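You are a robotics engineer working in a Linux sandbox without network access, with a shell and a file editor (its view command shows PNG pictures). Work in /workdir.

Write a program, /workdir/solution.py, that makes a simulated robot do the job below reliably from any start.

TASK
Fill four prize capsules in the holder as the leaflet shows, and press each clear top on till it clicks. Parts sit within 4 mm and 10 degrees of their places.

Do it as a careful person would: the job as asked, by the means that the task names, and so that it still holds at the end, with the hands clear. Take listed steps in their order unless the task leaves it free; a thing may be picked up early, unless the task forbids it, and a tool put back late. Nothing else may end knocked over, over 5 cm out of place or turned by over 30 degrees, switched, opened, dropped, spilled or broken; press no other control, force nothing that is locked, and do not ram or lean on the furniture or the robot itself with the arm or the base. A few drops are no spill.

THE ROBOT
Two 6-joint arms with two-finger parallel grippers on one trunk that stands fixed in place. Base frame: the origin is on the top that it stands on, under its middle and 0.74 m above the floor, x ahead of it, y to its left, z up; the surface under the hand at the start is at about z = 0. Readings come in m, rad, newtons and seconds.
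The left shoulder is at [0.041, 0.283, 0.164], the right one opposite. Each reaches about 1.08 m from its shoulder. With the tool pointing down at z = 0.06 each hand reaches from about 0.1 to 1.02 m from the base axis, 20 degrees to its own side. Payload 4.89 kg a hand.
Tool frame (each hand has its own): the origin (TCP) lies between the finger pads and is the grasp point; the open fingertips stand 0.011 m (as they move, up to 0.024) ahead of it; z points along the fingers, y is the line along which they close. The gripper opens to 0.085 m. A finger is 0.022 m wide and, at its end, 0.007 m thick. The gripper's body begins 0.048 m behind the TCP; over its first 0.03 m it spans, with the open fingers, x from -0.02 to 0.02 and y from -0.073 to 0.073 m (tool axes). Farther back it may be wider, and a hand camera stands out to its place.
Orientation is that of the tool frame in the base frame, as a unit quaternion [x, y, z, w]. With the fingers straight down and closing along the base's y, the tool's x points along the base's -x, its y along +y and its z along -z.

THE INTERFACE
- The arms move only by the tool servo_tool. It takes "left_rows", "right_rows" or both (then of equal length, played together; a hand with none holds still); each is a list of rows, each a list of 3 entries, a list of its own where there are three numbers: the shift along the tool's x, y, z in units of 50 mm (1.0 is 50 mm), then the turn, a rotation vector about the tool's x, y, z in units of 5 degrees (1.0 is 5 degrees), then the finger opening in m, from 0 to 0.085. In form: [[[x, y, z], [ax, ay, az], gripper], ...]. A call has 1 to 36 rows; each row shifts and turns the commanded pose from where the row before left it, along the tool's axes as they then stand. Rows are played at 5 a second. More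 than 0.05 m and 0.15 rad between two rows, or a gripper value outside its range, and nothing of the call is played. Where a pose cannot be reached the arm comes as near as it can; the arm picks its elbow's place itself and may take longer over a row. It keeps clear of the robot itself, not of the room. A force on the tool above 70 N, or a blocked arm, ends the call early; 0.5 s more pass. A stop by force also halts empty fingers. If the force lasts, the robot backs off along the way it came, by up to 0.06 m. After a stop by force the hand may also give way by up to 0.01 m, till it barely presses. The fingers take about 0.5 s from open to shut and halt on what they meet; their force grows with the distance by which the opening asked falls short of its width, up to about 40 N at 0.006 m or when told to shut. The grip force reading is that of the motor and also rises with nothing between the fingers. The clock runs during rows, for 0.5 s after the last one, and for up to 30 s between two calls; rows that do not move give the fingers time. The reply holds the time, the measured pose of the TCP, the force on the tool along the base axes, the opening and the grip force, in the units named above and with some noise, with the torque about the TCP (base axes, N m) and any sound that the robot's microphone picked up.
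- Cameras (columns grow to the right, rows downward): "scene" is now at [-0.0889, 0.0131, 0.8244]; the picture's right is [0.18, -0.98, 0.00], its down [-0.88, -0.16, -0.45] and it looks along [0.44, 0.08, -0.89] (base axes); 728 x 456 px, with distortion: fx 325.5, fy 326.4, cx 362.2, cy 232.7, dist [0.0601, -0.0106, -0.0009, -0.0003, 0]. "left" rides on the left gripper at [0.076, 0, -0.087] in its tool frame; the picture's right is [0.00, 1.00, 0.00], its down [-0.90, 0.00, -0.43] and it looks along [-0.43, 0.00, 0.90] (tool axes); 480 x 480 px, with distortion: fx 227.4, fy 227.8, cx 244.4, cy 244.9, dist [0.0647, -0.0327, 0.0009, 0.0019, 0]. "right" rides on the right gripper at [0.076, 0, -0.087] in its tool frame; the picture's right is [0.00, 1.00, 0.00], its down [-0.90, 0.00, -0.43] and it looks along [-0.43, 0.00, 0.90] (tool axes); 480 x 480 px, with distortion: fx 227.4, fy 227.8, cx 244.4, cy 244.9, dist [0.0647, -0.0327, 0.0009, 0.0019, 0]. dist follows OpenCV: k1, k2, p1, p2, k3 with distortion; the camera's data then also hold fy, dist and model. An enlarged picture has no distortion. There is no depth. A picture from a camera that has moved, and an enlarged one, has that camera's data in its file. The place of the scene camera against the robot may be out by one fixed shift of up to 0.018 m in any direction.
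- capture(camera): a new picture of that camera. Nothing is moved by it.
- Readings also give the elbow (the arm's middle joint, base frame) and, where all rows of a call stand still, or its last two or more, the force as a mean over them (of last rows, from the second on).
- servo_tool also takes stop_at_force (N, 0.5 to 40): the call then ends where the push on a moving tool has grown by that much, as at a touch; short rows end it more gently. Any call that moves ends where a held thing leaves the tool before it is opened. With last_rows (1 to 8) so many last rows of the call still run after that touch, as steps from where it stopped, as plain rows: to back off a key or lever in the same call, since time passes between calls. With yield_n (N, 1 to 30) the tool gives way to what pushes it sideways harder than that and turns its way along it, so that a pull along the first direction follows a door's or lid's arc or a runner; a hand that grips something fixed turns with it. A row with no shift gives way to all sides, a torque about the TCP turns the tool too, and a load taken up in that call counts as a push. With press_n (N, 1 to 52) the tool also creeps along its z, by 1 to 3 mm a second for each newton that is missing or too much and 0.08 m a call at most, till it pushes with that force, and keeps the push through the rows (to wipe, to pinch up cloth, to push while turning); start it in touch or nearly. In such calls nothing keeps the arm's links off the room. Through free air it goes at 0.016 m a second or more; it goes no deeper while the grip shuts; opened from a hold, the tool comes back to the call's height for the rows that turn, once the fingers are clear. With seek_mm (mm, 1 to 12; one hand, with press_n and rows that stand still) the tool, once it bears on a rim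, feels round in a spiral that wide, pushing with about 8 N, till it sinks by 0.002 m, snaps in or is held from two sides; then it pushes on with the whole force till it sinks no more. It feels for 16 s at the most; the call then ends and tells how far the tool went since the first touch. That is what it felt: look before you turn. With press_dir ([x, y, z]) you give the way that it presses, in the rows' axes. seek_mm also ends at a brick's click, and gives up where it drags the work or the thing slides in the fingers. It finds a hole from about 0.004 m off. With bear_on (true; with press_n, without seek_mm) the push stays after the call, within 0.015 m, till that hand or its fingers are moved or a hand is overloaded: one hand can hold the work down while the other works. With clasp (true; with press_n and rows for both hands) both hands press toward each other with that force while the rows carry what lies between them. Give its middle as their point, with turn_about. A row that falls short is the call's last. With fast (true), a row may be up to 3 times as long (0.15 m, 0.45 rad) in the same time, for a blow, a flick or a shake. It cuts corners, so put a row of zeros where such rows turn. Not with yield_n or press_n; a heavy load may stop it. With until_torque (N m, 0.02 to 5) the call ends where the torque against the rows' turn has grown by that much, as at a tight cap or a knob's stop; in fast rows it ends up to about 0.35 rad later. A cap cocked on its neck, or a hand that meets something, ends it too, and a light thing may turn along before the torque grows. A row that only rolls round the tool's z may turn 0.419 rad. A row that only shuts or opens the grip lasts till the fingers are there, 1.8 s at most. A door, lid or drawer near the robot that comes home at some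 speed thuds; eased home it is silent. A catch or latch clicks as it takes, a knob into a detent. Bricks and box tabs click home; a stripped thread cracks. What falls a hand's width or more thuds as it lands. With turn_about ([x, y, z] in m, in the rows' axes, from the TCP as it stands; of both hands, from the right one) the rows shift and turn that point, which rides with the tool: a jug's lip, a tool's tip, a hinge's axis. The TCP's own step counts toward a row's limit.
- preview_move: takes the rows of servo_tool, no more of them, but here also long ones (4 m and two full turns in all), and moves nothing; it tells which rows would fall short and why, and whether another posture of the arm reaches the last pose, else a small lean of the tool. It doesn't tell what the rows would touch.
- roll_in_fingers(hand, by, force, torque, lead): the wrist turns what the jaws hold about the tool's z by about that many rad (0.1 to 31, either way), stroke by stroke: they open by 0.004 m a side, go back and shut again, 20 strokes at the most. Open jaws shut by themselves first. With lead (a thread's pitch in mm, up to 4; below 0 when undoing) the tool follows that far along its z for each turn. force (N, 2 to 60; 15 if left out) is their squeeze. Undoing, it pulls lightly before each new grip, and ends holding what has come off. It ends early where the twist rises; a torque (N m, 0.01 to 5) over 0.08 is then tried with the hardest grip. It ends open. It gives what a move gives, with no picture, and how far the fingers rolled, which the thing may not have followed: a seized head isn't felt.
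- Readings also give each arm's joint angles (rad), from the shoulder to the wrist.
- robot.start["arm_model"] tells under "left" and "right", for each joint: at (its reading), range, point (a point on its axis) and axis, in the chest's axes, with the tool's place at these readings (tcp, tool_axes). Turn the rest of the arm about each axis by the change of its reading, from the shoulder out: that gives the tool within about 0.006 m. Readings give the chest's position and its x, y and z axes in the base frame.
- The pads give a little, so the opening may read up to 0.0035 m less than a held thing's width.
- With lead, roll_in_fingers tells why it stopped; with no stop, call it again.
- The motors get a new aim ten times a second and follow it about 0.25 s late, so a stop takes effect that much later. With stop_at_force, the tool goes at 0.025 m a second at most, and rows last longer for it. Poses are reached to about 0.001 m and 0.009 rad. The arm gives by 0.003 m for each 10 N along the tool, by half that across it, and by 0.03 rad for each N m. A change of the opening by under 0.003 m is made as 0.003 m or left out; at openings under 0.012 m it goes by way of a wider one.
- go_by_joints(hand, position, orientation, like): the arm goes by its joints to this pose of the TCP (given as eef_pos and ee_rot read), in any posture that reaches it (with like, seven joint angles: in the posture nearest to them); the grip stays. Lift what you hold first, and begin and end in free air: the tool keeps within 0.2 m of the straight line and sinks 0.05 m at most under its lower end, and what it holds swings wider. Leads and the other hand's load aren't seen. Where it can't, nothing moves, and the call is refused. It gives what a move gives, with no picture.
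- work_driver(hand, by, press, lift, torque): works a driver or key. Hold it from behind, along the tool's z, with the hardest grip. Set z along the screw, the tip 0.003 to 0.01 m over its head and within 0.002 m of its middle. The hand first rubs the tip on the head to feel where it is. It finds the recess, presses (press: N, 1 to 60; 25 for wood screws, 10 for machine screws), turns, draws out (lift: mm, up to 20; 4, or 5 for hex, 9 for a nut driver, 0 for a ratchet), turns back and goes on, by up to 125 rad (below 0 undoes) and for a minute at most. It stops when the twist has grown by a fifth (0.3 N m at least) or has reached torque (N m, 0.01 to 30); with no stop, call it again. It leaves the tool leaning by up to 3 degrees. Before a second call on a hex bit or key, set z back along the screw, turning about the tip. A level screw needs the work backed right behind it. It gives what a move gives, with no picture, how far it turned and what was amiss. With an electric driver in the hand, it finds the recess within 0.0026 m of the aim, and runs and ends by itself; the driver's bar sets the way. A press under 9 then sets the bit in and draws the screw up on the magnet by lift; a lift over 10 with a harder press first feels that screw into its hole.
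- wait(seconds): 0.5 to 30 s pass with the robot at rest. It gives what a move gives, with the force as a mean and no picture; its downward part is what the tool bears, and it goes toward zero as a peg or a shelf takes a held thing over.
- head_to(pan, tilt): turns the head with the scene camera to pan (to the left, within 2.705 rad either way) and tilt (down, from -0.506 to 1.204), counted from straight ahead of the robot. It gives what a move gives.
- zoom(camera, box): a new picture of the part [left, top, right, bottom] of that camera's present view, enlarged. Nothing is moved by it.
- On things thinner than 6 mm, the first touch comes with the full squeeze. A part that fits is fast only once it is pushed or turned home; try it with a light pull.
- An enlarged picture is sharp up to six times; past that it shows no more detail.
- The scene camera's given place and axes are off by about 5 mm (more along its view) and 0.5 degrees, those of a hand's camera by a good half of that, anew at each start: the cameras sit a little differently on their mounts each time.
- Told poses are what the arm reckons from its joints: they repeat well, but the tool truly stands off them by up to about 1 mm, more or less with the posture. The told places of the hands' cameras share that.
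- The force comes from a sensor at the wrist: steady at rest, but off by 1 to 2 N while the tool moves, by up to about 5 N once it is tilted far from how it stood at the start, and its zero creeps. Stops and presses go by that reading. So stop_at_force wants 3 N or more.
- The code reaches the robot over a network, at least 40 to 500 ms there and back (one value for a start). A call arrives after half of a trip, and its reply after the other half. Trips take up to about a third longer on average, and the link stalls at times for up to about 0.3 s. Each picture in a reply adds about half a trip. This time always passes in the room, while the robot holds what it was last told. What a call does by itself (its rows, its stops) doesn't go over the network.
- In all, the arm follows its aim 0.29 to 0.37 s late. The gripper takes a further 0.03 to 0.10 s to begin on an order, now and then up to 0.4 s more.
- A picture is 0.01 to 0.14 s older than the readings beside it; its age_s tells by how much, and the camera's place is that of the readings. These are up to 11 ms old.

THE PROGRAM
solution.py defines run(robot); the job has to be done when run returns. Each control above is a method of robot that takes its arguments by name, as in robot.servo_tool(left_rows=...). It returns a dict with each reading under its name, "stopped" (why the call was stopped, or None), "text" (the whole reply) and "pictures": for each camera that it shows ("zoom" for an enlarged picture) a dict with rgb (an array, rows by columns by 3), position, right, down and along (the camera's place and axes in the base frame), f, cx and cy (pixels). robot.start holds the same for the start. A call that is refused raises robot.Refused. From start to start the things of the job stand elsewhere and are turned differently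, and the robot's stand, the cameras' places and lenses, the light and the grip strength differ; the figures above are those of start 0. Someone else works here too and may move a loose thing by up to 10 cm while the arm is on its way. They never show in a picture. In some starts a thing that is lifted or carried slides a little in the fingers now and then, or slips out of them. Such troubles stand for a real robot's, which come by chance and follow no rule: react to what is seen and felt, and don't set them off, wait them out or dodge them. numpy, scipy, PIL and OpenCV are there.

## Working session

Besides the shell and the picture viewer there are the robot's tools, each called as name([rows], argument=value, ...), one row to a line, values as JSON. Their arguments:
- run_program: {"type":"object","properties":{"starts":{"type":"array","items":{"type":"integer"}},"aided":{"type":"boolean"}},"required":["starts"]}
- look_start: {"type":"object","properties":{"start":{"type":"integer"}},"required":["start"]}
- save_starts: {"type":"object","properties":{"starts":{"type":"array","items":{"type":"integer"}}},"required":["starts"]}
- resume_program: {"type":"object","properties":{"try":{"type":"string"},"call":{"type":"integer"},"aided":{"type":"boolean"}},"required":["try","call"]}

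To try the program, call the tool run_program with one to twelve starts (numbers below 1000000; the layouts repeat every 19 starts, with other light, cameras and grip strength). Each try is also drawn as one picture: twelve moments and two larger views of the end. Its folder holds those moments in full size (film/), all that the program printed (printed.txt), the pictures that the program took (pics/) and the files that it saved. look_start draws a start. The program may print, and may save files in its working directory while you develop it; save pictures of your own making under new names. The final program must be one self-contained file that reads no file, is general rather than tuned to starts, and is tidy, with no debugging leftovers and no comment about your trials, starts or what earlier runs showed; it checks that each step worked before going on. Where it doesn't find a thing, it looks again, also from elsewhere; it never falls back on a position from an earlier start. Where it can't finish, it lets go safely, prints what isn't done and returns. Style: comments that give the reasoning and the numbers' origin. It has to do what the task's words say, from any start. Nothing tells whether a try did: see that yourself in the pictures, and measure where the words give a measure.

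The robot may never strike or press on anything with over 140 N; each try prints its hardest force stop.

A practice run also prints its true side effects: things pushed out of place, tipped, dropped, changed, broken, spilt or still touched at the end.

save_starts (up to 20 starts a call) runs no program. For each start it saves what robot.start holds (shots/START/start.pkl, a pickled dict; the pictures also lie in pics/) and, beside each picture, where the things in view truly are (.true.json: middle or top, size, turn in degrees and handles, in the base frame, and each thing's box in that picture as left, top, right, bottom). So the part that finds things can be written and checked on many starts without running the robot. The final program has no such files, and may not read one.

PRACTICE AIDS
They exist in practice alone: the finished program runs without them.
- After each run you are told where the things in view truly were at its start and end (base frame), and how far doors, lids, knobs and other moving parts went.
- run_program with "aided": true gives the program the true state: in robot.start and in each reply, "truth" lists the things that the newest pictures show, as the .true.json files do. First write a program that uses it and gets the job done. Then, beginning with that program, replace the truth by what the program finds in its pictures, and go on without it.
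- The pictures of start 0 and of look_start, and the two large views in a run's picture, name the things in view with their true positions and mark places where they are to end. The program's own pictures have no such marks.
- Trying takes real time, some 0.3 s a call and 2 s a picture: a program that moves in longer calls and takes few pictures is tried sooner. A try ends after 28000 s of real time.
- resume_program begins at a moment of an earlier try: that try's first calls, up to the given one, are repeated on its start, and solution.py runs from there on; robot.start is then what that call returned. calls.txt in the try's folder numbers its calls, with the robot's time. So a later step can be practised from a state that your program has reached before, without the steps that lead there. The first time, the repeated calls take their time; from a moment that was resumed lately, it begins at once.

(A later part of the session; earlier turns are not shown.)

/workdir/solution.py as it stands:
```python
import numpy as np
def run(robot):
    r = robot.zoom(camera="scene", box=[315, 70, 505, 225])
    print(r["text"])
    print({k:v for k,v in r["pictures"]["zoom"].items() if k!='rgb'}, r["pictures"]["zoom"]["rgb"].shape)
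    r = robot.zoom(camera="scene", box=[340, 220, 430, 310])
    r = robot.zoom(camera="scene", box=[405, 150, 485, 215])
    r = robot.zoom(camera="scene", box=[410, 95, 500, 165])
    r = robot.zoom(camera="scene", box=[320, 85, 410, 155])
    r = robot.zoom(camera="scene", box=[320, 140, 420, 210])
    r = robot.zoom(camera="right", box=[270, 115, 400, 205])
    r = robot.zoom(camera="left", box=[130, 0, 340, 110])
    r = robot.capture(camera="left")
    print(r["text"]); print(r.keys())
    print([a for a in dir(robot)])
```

```bash
cd /workdir; ls -R runs/002_start0; cat runs/002_start0/calls.txt; cat runs/002_start0/printed.txt | head
```

```text
runs/002_start0:
calls.txt
film
film.png
pics
printed.txt
solution.py

runs/002_start0/film:
00_0s.png
01_0s.png
02_0s.png
03_0s.png
04_0s.png
05_0s.png
06_1s.png
07_1s.png
08_1s.png
09_1s.png
10_1s.png
11_1s.png

runs/002_start0/pics:
000_left.json
000_left.png
000_right.json
000_right.png
000_scene.json
000_scene.png
001_zoom.json
001_zoom.png
002_zoom.json
002_zoom.png
003_zoom.json
003_zoom.png
004_zoom.json
004_zoom.png
005_zoom.json
005_zoom.png
006_zoom.json
006_zoom.png
007_zoom.json
007_zoom.png
008_zoom.json
008_zoom.png
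009_left.json
009_left.png
1 0.1 s zoom
2 0.1 s zoom
3 0.2 s zoom
4 0.3 s zoom
5 0.4 s zoom
6 0.5 s zoom
7 0.6 s zoom
8 0.6 s zoom
9 0.7 s capture
2.98 times; it has an f, cx and cy of its own
{'position': array([-0.0889,  0.013 ,  0.8244]), 'right': array([ 0.1803, -0.9836,  0.    ]), 'down': array([-0.8798, -0.1613, -0.4472]), 'along': array([ 0.4399,  0.0806, -0.8944]), 'f': 970.3, 'cx': 223.6, 'cy': 475.7, 'age_s': 0.123} (453, 728, 3)
taken
dict_keys(['stopped', 'text', 'taken', 'truth', 'pictures'])
['Refused', '__class__', '__delattr__', '__dict__', '__dir__', '__doc__', '__eq__', '__firstlineno__', '__format__', '__ge__', '__getattr__', '__getattribute__', '__getstate__', '__gt__', '__hash__', '__init__', '__init_subclass__', '__le__', '__lt__', '__module__', '__ne__', '__new__', '__reduce__', '__reduce_ex__', '__repr__', '__setattr__', '__sizeof__', '__static_attributes__', '__str__', '__subclasshook__', '__weakref__', '_answer', '_n', 'start']
```

View /workdir/runs/002_start0/pics/001_zoom.png

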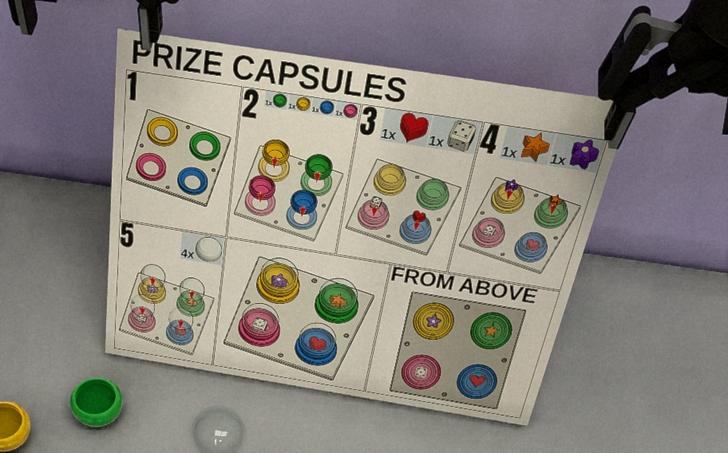

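View /workdir/runs/002_start0/pics/002_zoom.png

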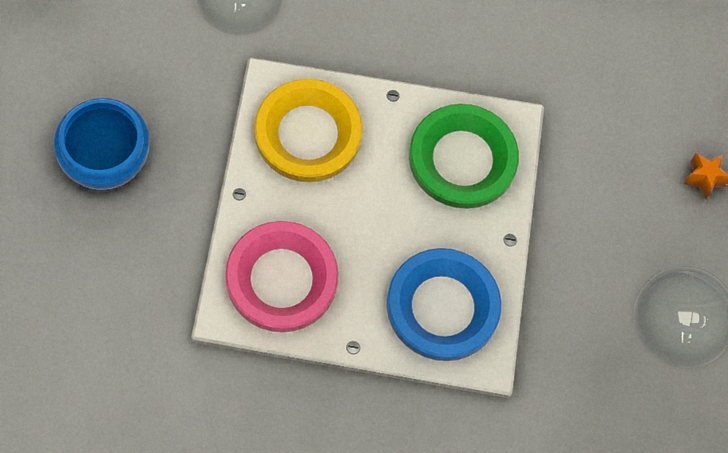

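View /workdir/runs/002_start0/pics/007_zoom.png

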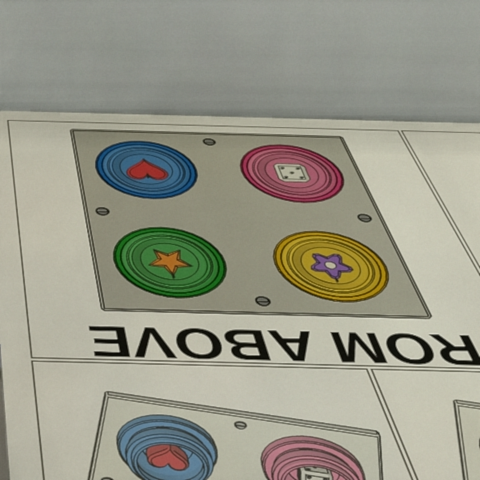

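View /workdir/runs/002_start0/pics/008_zoom.png

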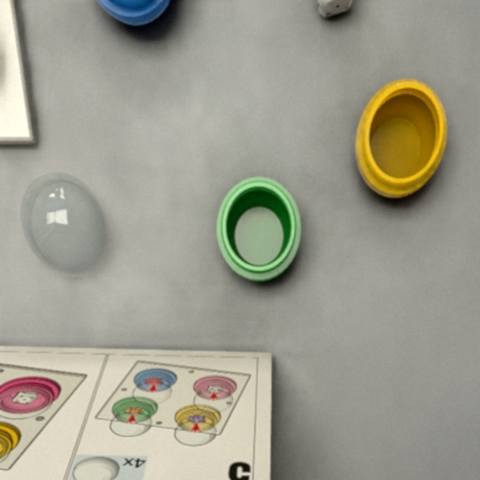

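View /workdir/runs/002_start0/film.png

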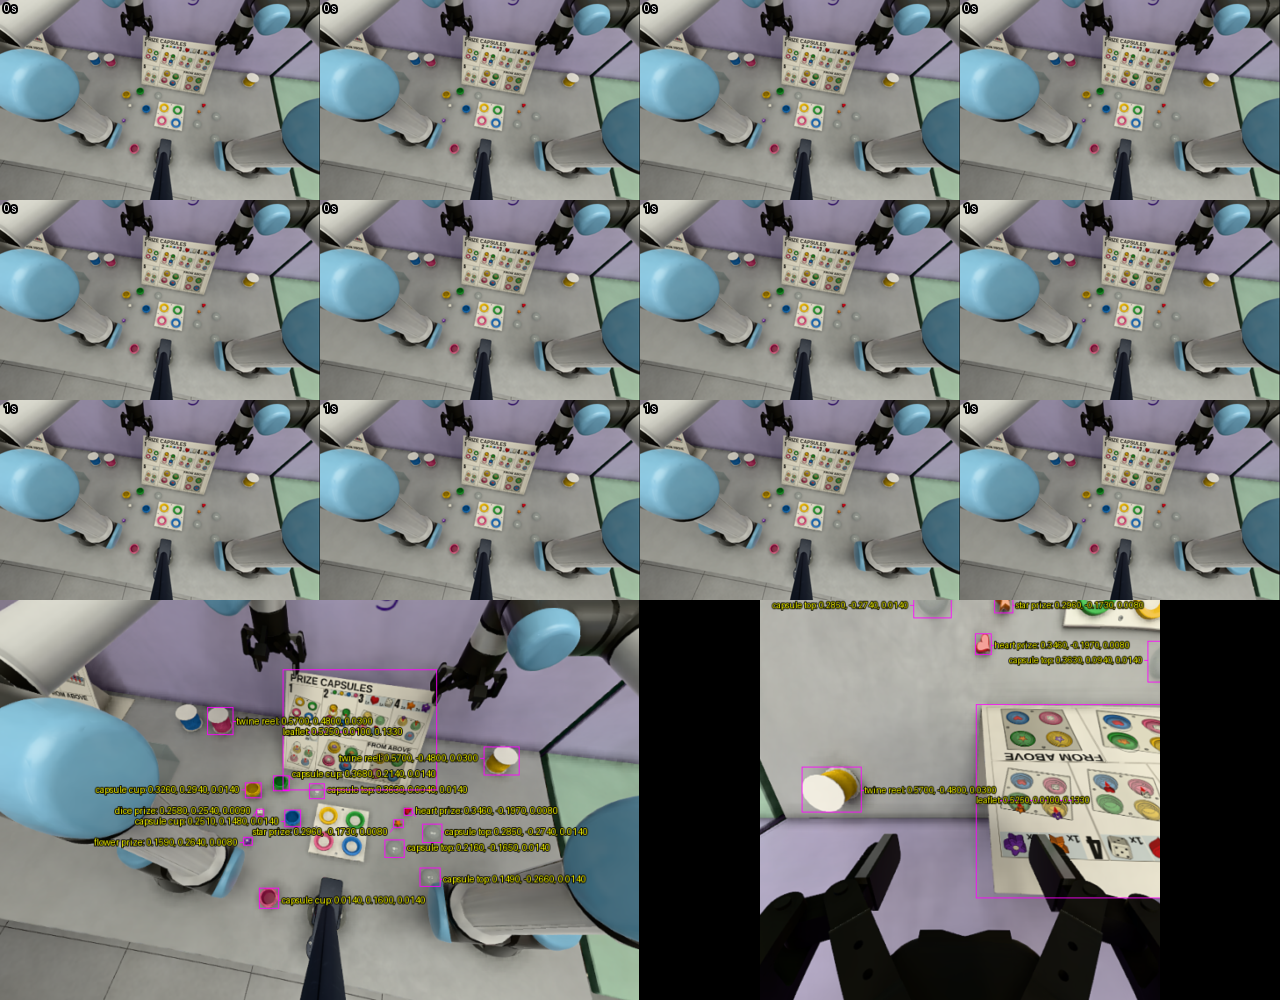

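```bash
cd /workdir; cat > tmp/leaf.py <<'EOF'
import cv2,numpy as np,json,pickle
from scipy.spatial.transform import Rotation as Rot
def proj(p,X):
    d=X-p['position']; x=d@p['right']/(d@p['along']); y=d@p['down']/(d@p['along'])
    k=p.get('dist',[0]*5); r2=x*x+y*y; g=1+k[0]*r2+k[1]*r2*r2
    xd=x*g+2*k[2]*x*y+k[3]*(r2+2*x*x); yd=y*g+k[2]*(r2+2*y*y)+2*k[3]*x*y
    return np.stack([p['f']*xd+p['cx'],p.get('fy',p['f'])*yd+p['cy']],-1)
out=[]
for i in range(19):
    s=pickle.load(open(f'shots/{i}/start.pkl','rb'))
    t=[t for t in json.load(open(f'shots/{i}/pics/000_scene.true.json'))['things'] if t['name']=='leaflet'][0]
    c=np.array(t['centre']); a=np.radians(t['yaw']); ex=np.array([np.cos(a),np.sin(a),0]); ey=np.array([-np.sin(a),np.cos(a),0])
    up=ey*0.193+np.array([0,0,.265]); up/=np.linalg.norm(up)
    u,v=np.meshgrid(np.linspace(-.08,.21,360),np.linspace(0.0,-.17,210))
    X=c+u[...,None]*ex+v[...,None]*up
    p=s['pictures']['scene']; m=proj(p,X).astype(np.float32)
    im=cv2.remap(p['rgb'][...,::-1].copy(),m[...,0],m[...,1],cv2.INTER_CUBIC); cv2.putText(im,str(i),(5,25),0,.8,(0,0,255),2)
    out.append(im)
out.append(out[0]*0)
cv2.imwrite('tmp/leaf.png',np.vstack([np.hstack(out[a:a+4]) for a in range(0,20,4)]))
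EOF
python3 tmp/leaf.py
```

```text
(no output)
```

View /workdir/tmp/leaf.png

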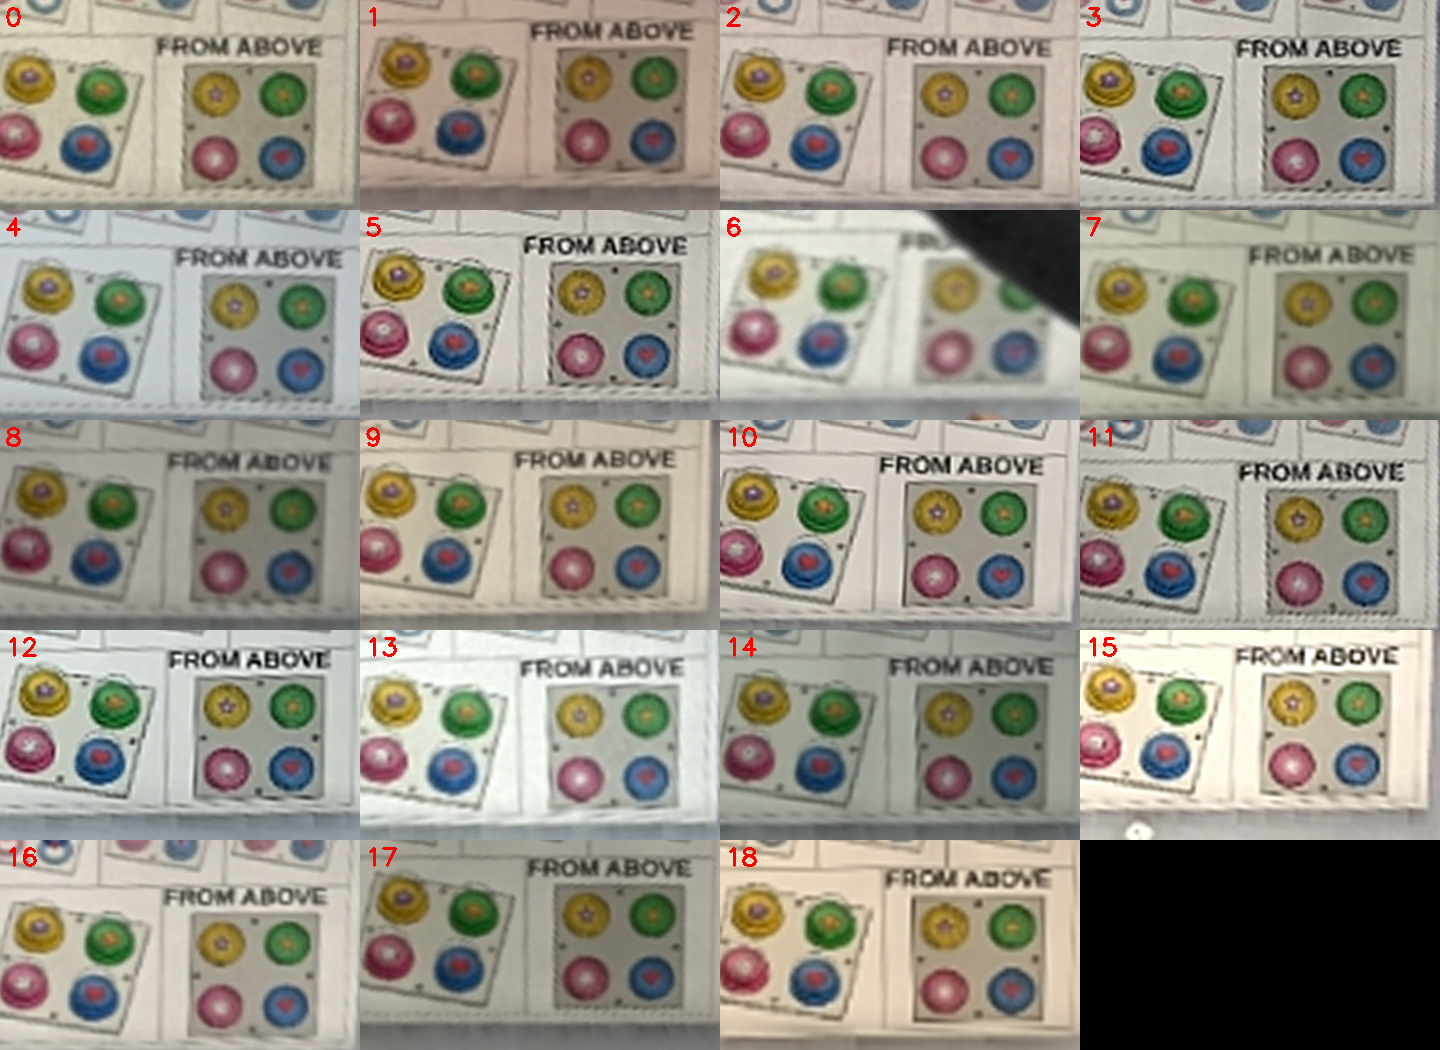

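```bash
cd /workdir; mkdir -p dev; cat > dev/base0.py <<'EOF'
import numpy as np, cv2, pickle, time
from scipy.spatial.transform import Rotation as Rot, Slerp
DOWN = np.diag([-1.0, 1.0, -1.0])
def down(yaw, pitch=0.0):
    return Rot.from_euler('z', yaw).as_matrix() @ Rot.from_euler('y', pitch).as_matrix() @ DOWN
def proj(p,X):
    X=np.asarray(X,float)
    d=X-p['position']; x=d@p['right']/(d@p['along']); y=d@p['down']/(d@p['along'])
    k=p.get('dist',[0]*5); r2=x*x+y*y; g=1+k[0]*r2+k[1]*r2*r2
    xd=x*g+2*k[2]*x*y+k[3]*(r2+2*x*x); yd=y*g+k[2]*(r2+2*y*y)+2*k[3]*x*y
    return np.stack([p['f']*xd+p['cx'],p.get('fy',p['f'])*yd+p['cy']],-1)
class Arm:
    def __init__(s, robot, side):
        s.robot, s.side = robot, side
        s.take(robot.start); s.p, s.R = s.mp.copy(), s.mR.copy(); s.g = min(0.085, s.gap)
    def take(s, r):
        s.mp = np.array(r[s.side+'_eef_pos']); s.mR = Rot.from_quat(r[s.side+'_ee_rot']).as_matrix()
        s.gap = r[s.side+'_finger_gap']; s.r = r
    def rows(s, p, R, g, step=0.045, turn=0.14):
        p=np.array(p,float)
        rv = Rot.from_matrix(s.R.T @ R).as_rotvec()
        n = int(max(1, np.ceil(np.linalg.norm(p-s.p)/step), np.ceil(np.linalg.norm(rv)/turn)))
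        out=[]; Rk=s.R.copy()
        for k in range(n):
            out.append([list(Rk.T@(p-s.p)/n/0.05), list(np.degrees(rv/n)/5), g])
            Rk = Rk@Rot.from_rotvec(rv/n).as_matrix()
        s.p, s.R, s.g = p, R, g
        return out
    def go(s, p, R=None, g=None, step=0.045, still=0, **kw):
        R = s.R if R is None else R; g = s.g if g is None else g
        rows = s.rows(p,R,g,step) + [[[0,0,0],[0,0,0],g]]*still
        for k in range(0,len(rows),36):
            r = s.robot.servo_tool(**{s.side+'_rows': rows[k:k+36]}, **kw); s.take(r)
            if r['stopped']:
                s.p, s.R = s.mp.copy(), s.mR.copy(); break
        print(s.side,'go',np.round(p,4),'->',s.mp,'rot err',np.round(Rot.from_matrix(R.T@s.mR).as_rotvec(),4),'F',r[s.side+'_force'],'gap',s.gap,r[s.side+'_grip_force'],r['stopped'],'t',r['time_s'])
        return r
    def cam(s):
        p=dict(s.robot.start['pictures'][s.side]); 
        p['position']=s.mp+s.mR@[0.076,0,-0.087]; p['right']=s.mR@[0,1,0]; p['down']=s.mR@[-.902,0,-.4315]; p['along']=s.mR@[-.4315,0,.902]
        return p
    def zoom(s, X, half):
        c=s.cam(); u=proj(c,X); h=max(40,half*c['f']/((np.array(X)-c['position'])@c['along']))
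        box=[int(max(0,u[0]-h)),int(max(0,u[1]-h)),int(min(480,u[0]+h)),int(min(480,u[1]+h))]
        return s.robot.zoom(camera=s.side, box=box)
EOF
cat dev/base0.py > solution.py; cat >> solution.py <<'EOF'
def run(robot):
    L=Arm(robot,'left'); R=Arm(robot,'right')
    t=time.time()
    r=L.go([0.35,0.22,0.32],down(0))
    print(r['text']); print(r.keys(), r['pictures'].keys(), time.time()-t)
    r=L.go([0.25,0.15,0.12],down(0)); robot.capture(camera='left')
    L.zoom([0.251,0.148,0.014],0.035)
    r=L.go([0.26,0.15,0.05],down(0)); robot.capture(camera='left')
    L.zoom([0.251,0.148,0.014],0.035)
    r=L.go([0.26,0.254,0.05],down(0)); robot.capture(camera='left')
    L.zoom([0.258,0.254,0.009],0.02)
    r=L.go([0.26,0.254,0.12],down(0))
    r=L.go([0.26,0.0,0.12],down(0)); robot.capture(camera='left')
    L.zoom([0.24,0.0,0.01],0.09)
    r=L.go([0.363,0.094,0.12],down(0)); 
    r=L.go([0.363,0.094,0.05],down(0)); robot.capture(camera='left')
    L.zoom([0.363,0.094,0.014],0.035)
    r=L.go([0.30,0.2,0.2],down(0)); 
    r=R.go([0.35,-0.22,0.3],down(0))
    r=R.go([0.35,-0.197,0.05],down(0)); robot.capture(camera='right')
    R.zoom([0.346,-0.197,0.008],0.02)
    R.zoom([0.296,-0.173,0.008],0.02)
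    R.zoom([0.285,-0.274,0.014],0.035)
    print(R.r['text'])
    print(time.time()-t)
EOF
```

```text
(no output)
```

run_program(starts=[0], aided=true)

```text
start 0: the program ran to its end; ended at 18 s after 25 calls; force stops 0; side effects: none; picture: runs/003_start0/film.png
truly, at the start (base frame, m): capsule cup middle [0.014, 0.16, 0.014], turned 38.0 degrees; dice prize middle [0.258, 0.254, 0.009], turned 103.0 degrees; capsule cup middle [0.251, 0.148, 0.014], turned -159.0 degrees; heart prize middle [0.346, -0.197, 0.008], turned 144.0 degrees; capsule cup middle [0.326, 0.294, 0.014], turned -175.0 degrees; flower prize middle [0.159, 0.264, 0.008], turned 149.0 degrees; capsule cup middle [0.368, 0.214, 0.014], turned -165.0 degrees; star prize middle [0.296, -0.173, 0.008], turned 168.0 degrees; capsule top middle [0.363, 0.094, 0.014], turned 176.0 degrees; capsule top middle [0.149, -0.266, 0.014], turned -32.0 degrees; capsule top middle [0.216, -0.165, 0.014], turned 127.0 degrees; capsule top middle [0.285, -0.274, 0.014], turned 176.0 degrees; leaflet middle [0.525, 0.01, 0.133], turned -91.0 degrees; twine reel middle [0.57, -0.48, 0.03], turned -100.0 degrees; twine reel middle [0.57, 0.48, 0.03], turned 180.0 degrees
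truly, at the end (base frame, m): capsule cup middle [0.014, 0.16, 0.014], turned 38.0 degrees; dice prize middle [0.258, 0.254, 0.009], turned 103.0 degrees; capsule cup middle [0.251, 0.148, 0.014], turned -159.0 degrees; heart prize middle [0.346, -0.197, 0.008], turned 144.0 degrees; capsule cup middle [0.326, 0.294, 0.014], turned -175.0 degrees; flower prize middle [0.159, 0.264, 0.008], turned 149.0 degrees; capsule cup middle [0.368, 0.214, 0.014], turned -165.0 degrees; star prize middle [0.296, -0.173, 0.008], turned 168.0 degrees; capsule top middle [0.363, 0.094, 0.014], turned 176.0 degrees; capsule top middle [0.149, -0.266, 0.014], turned -32.0 degrees; capsule top middle [0.216, -0.165, 0.014], turned 127.0 degrees; capsule top middle [0.285, -0.274, 0.014], turned 176.0 degrees; leaflet middle [0.525, 0.01, 0.133], turned -91.0 degrees; twine reel middle [0.57, -0.48, 0.03], turned -100.0 degrees
, 'left_force', 'left_moment', 'left_finger_gap', 'left_grip_force', 'left_joint angles', 'left_elbow', 'right_eef_pos', 'right_ee_rot', 'right_force', 'right_moment', 'right_finger_gap', 'right_grip_force', 'right_joint angles', 'right_elbow', "left joints allow a turn about the tool's z of", 'chest position', 'chest axes', 'head pan, tilt', 'truth', 'pictures']) dict_keys([]) 1.369086503982544
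left go [0.25 0.15 0.12] -> [0.2497 0.1502 0.1198] rot err [-0.002  0.     0.   ] F [0.7, -0.5, 0.5] gap 0.0851 0.0 None t 3.4
left go [0.26 0.15 0.05] -> [0.26   0.1503 0.0505] rot err [-0.002  0.002  0.   ] F [-0.3, -0.5, 0.8] gap 0.0851 0.0 None t 4.6
left go [0.26  0.254 0.05 ] -> [0.2598 0.2539 0.0503] rot err [0.004 0.    0.   ] F [0.2, -1.0, 1.0] gap 0.0851 0.1 None t 6.1
left go [0.26  0.254 0.12 ] -> [0.2592 0.2548 0.1206] rot err [ 0.    -0.004  0.   ] F [0.1, -1.1, 0.0] gap 0.0851 0.0 None t 7.3
left go [0.26 0.   0.12] -> [0.2597 0.0003 0.1198] rot err [-0.006  0.     0.002] F [0.3, -0.6, 0.6] gap 0.0851 0.1 None t 9.2
left go [0.363 0.094 0.12 ] -> [0.3628 0.095  0.1202] rot err [0.002 0.002 0.   ] F [-0.2, -0.1, 0.5] gap 0.0851 0.0 None t 10.8
left go [0.363 0.094 0.05 ] -> [0.3628 0.0944 0.0501] rot err [0. 0. 0.] F [0.1, -0.5, 0.1] gap 0.0851 0.0 None t 11.9
left go [0.3 0.2 0.2] -> [0.2992 0.2008 0.1998] rot err [ 0.004 -0.004  0.   ] F [0.4, -0.7, 0.0] gap 0.0851 0.0 None t 13.8
right go [ 0.35 -0.22  0.3 ] -> [ 0.3502 -0.2199  0.2998] rot err [0.    0.    0.002] F [0.2, 0.2, -0.4] gap 0.0851 0.1 None t 16.1
right go [ 0.35  -0.197  0.05 ] -> [ 0.3506 -0.1965  0.0501] rot err [0.002 0.002 0.002] F [-0.1, -0.1, 0.3] gap 0.0851 0.1 None t 18.0
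time_s: 18.0
left_eef_pos: [0.2995, 0.2007, 0.1999]
left_ee_rot: [0.0, 1.0, 0.0, 0.0]
left_force: [0.3, -0.6, 0.1]
left_moment: [0.1, 0.04, -0.01]
left_finger_gap: 0.0851
left_grip_force: 0.1
left_joint angles: [0.316, -0.442, 0.0, 2.286, 1.847, 1.571, 0.316]
left_elbow: [-0.1152, 0.4701, 0.5482]
right_eef_pos: [0.3506, -0.1965, 0.0501]
right_ee_rot: [0.001, 1.0, -0.001, -0.001]
right_force: [-0.1, -0.1, 0.3]
right_moment: [0.05, -0.01, -0.02]
right_finger_gap: 0.0851
right_grip_force: 0.1
right_joint angles: [0.283, -0.035, 0.0, 2.463, 2.426, 1.571, 0.283]
right_elbow: [0.0441, -0.4169, 0.5889]
right joints allow a turn about the tool's z of: [2.793, -3.316]
chest position: [0.0002, 0.0001, 0.1641]
chest axes: [[1.0, 0.0, 0.0], [0.0, 1.0, 0.0], [0.0, 0.0, 1.0]]
head pan, tilt: [0.182, 1.107]
25.5328152179718
```

```bash
cd /workdir; cat > tmp/sheet.py <<'EOF'
import sys,cv2,numpy as np,os
# usage: sheet.py out cols size files...
out,cols,size=sys.argv[1],int(sys.argv[2]),int(sys.argv[3]); ims=[]
for f in sys.argv[4:]:
    im=cv2.imread(f); s=size/max(im.shape[:2]); im=cv2.resize(im,None,fx=s,fy=s,interpolation=cv2.INTER_AREA if s<1 else cv2.INTER_CUBIC)
    c=np.zeros((size,size,3),np.uint8); c[:im.shape[0],:im.shape[1]]=im[:size,:size]; cv2.putText(c,os.path.basename(f)[:-4],(4,14),0,.45,(0,0,255),1); ims.append(c)
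while len(ims)%cols: ims.append(ims[0]*0)
cv2.imwrite(out,np.vstack([np.hstack(ims[a:a+cols]) for a in range(0,len(ims),cols)]))
EOF
ls runs/003_start0/pics/*.png; python3 tmp/sheet.py tmp/a.png 3 480 $(ls runs/003_start0/pics/*.png | grep zoom) runs/003_start0/pics/0[01][1-9]_left.png; cat runs/003_start0/calls.txt | head -8
```

```text
runs/003_start0/pics/000_left.png
runs/003_start0/pics/000_right.png
runs/003_start0/pics/000_scene.png
runs/003_start0/pics/003_left.png
runs/003_start0/pics/004_zoom.png
runs/003_start0/pics/006_left.png
runs/003_start0/pics/007_zoom.png
runs/003_start0/pics/010_left.png
runs/003_start0/pics/011_zoom.png
runs/003_start0/pics/014_left.png
runs/003_start0/pics/015_zoom.png
runs/003_start0/pics/019_left.png
runs/003_start0/pics/020_zoom.png
runs/003_start0/pics/025_right.png
runs/003_start0/pics/026_zoom.png
runs/003_start0/pics/027_zoom.png
runs/003_start0/pics/028_zoom.png
1 1.5 s servo_tool
2 3.4 s servo_tool
3 3.4 s capture
4 3.5 s zoom
5 4.6 s servo_tool
6 4.7 s capture
7 4.8 s zoom
8 6.1 s servo_tool
```

View /workdir/tmp/a.png

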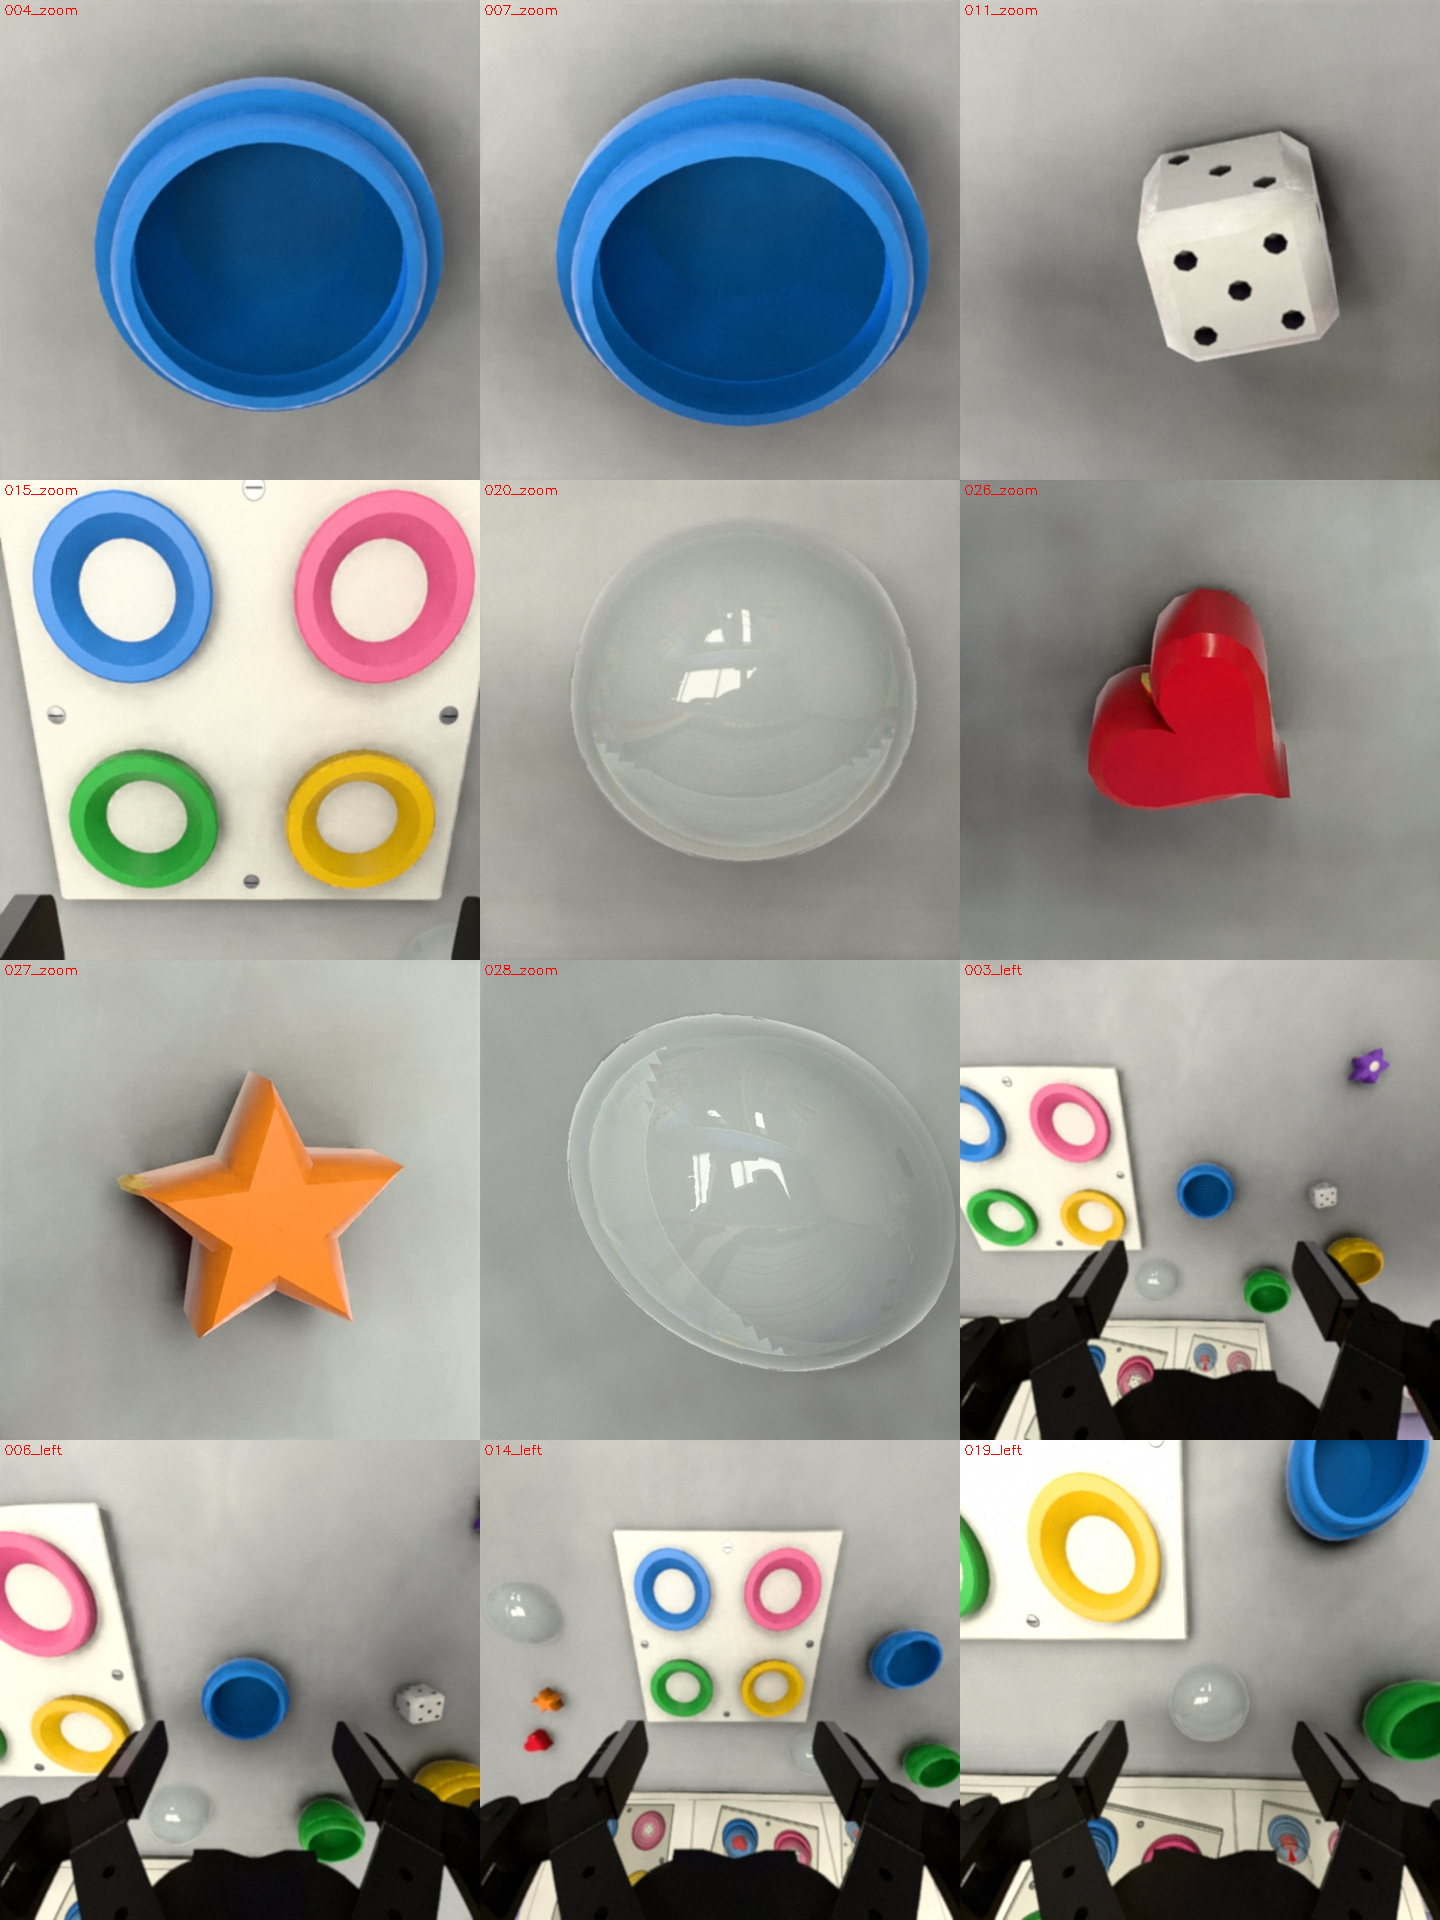

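```bash
cd /workdir; cat dev/base0.py > solution.py; cat >> solution.py <<'EOF'
def run(robot):
    L=Arm(robot,'left'); R=Arm(robot,'right')
    r=R.go([0.35,-0.30,0.3],down(0))
    # tool pointing to +y, camera below
    Rs=np.array([[0,0,-1.],[1,0,0],[0,1,0]]).T
    Rs[:,1]=np.cross(Rs[:,2],Rs[:,0])
    R.go([0.33,-0.33,0.3],down(np.pi/2))
    R.go([0.33,-0.33,0.3],Rs)
    R.go([0.33,-0.33,0.125],Rs)
    robot.capture(camera='right')
    R.zoom([0.285,-0.274,0.014],0.035)
    R.zoom([0.346,-0.197,0.008],0.02)
    R.zoom([0.296,-0.173,0.008],0.02)
    R.zoom([0.28,-0.04,0.008],0.05)
    R.go([0.33,-0.33,0.3],Rs)
    L.go([0.3,0.2,0.32],down(0))
    L.go([0.251,0.148,0.1],down(0))
    L.go([0.251,0.148,0.028],down(0))
    L.go([0.251,0.148,0.028],down(0),g=0.048,still=4)
    robot.capture(camera='left')
    L.go([0.251,0.148,0.1],down(0))
    L.go([0.30,0.0,0.23],down(0))
    R.go([0.30,-0.16,0.3],Rs)
    robot.capture(camera='right')
    R.zoom([0.30,0.0,0.23],0.05)
    L.go([0.30,0.0,0.23],down(np.pi/2))
    R.zoom([0.30,0.0,0.23],0.05)
    R.zoom([0.30,0.0,0.28],0.12)
    R.go([0.30,-0.3,0.3],Rs)
    L.go([0.30,0.0,0.23],down(0))
    L.go([0.28,0.04,0.1],down(0))
    robot.capture(camera='left')
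EOF
```

```text
(no output)
```

run_program(starts=[0], aided=true)

```text
start 0: the program ran to its end; ended at 32 s after 27 calls; force stops 0; side effects: wj cup blue is still touched; picture: runs/004_start0/film.png
truly, at the start (base frame, m): capsule cup middle [0.014, 0.16, 0.014], turned 38.0 degrees; dice prize middle [0.258, 0.254, 0.009], turned 103.0 degrees; capsule cup middle [0.251, 0.148, 0.014], turned -159.0 degrees; heart prize middle [0.346, -0.197, 0.008], turned 144.0 degrees; capsule cup middle [0.326, 0.294, 0.014], turned -175.0 degrees; flower prize middle [0.159, 0.264, 0.008], turned 149.0 degrees; capsule cup middle [0.368, 0.214, 0.014], turned -165.0 degrees; star prize middle [0.296, -0.173, 0.008], turned 168.0 degrees; capsule top middle [0.363, 0.094, 0.014], turned 176.0 degrees; capsule top middle [0.149, -0.266, 0.014], turned -32.0 degrees; capsule top middle [0.216, -0.165, 0.014], turned 127.0 degrees; capsule top middle [0.285, -0.274, 0.014], turned 176.0 degrees; leaflet middle [0.525, 0.01, 0.133], turned -91.0 degrees; twine reel middle [0.57, -0.48, 0.03], turned -100.0 degrees; twine reel middle [0.57, 0.48, 0.03], turned 180.0 degrees
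truly, at the end (base frame, m): capsule cup middle [0.014, 0.16, 0.014], turned 38.0 degrees; dice prize middle [0.258, 0.254, 0.009], turned 103.0 degrees; capsule cup middle [0.28, 0.04, 0.086], turned -159.0 degrees; heart prize middle [0.346, -0.197, 0.008], turned 144.0 degrees; capsule cup middle [0.326, 0.294, 0.014], turned -175.0 degrees; flower prize middle [0.159, 0.264, 0.008], turned 149.0 degrees; capsule cup middle [0.368, 0.214, 0.014], turned -165.0 degrees; star prize middle [0.296, -0.173, 0.008], turned 168.0 degrees; capsule top middle [0.363, 0.094, 0.014], turned 176.0 degrees; capsule top middle [0.149, -0.266, 0.014], turned -32.0 degrees; capsule top middle [0.216, -0.165, 0.014], turned 127.0 degrees; capsule top middle [0.285, -0.274, 0.014], turned 176.0 degrees; leaflet middle [0.525, 0.01, 0.133], turned -91.0 degrees; twine reel middle [0.57, -0.48, 0.03], turned -100.0 degrees
right go [ 0.35 -0.3   0.3 ] -> [ 0.3501 -0.2995  0.2998] rot err [-0.004 -0.004  0.002] F [0.0, -0.2, 0.1] gap 0.0851 0.1 None t 1.5
right go [ 0.33 -0.33  0.3 ] -> [ 0.3299 -0.33    0.3001] rot err [-0.     -0.0057 -0.0028] F [-0.1, 0.2, 0.2] gap 0.0851 0.0 None t 4.6
right go [ 0.33 -0.33  0.3 ] -> [ 0.3308 -0.3293  0.2998] rot err [-0.     0.084  0.022] F [0.9, 0.5, 0.5] gap 0.0851 0.0 None t 7.7
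right go [ 0.33  -0.33   0.125] -> [ 0.3274 -0.3438  0.1258] rot err [0.001 0.081 0.023] F [0.9, 0.4, 0.7] gap 0.0851 0.1 None t 9.1
right go [ 0.33 -0.33  0.3 ] -> [ 0.3305 -0.3292  0.2998] rot err [-0.002  0.092  0.024] F [1.0, 0.3, -0.2] gap 0.0851 0.1 None t 11.1
left go [0.3  0.2  0.32] -> [0.3001 0.2004 0.32  ] rot err [ 0.    -0.002  0.   ] F [0.2, -0.7, 0.3] gap 0.0851 0.1 None t 12.9
left go [0.251 0.148 0.1  ] -> [0.2509 0.1483 0.0993] rot err [-0.002  0.     0.   ] F [0.3, -0.1, 0.8] gap 0.0851 0.1 None t 14.8
left go [0.251 0.148 0.028] -> [0.2507 0.1483 0.028 ] rot err [-0.002  0.002  0.   ] F [0.3, -0.6, 1.0] gap 0.0851 0.0 None t 15.8
left go [0.251 0.148 0.028] -> [0.2507 0.1482 0.0273] rot err [0. 0. 0.] F [0.7, -0.8, 0.7] gap 0.0495 17.0 None t 17.9
left go [0.251 0.148 0.1  ] -> [0.25   0.1489 0.0994] rot err [-0.002  0.002  0.   ] F [0.0, -0.8, 0.1] gap 0.0495 17.8 None t 19.1
left go [0.3  0.   0.23] -> [ 3.002e-01 -2.000e-04  2.297e-01] rot err [0.    0.002 0.002] F [-0.1, -0.1, -0.3] gap 0.0495 17.0 None t 20.9
right go [ 0.3  -0.16  0.3 ] -> [ 0.3001 -0.1608  0.2867] rot err [-0.003  0.081  0.027] F [0.7, -0.1, 0.4] gap 0.0851 0.2 None t 22.4
left go [0.3  0.   0.23] -> [3.001e-01 2.000e-04 2.294e-01] rot err [-0.0014  0.0014 -0.0014] F [0.8, -0.4, -0.4] gap 0.0495 16.9 None t 25.6
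right go [ 0.3 -0.3  0.3] -> [ 0.3006 -0.2997  0.2983] rot err [0.    0.082 0.024] F [1.0, 0.5, 0.5] gap 0.0851 0.0 None t 27.3
left go [0.3  0.   0.23] -> [3.001e-01 1.000e-04 2.295e-01] rot err [0. 0. 0.] F [0.2, -0.4, 0.0] gap 0.0495 17.2 None t 30.4
left go [0.28 0.04 0.1 ] -> [0.2795 0.0404 0.0991] rot err [ 0.     0.    -0.002] F [0.0, -0.3, 1.0] gap 0.0495 17.6 None t 31.8
```

```bash
cd /workdir; python3 tmp/sheet.py tmp/a.png 3 480 $(ls runs/004_start0/pics/*.png | grep -v 000_)
```

```text
(no output)
```

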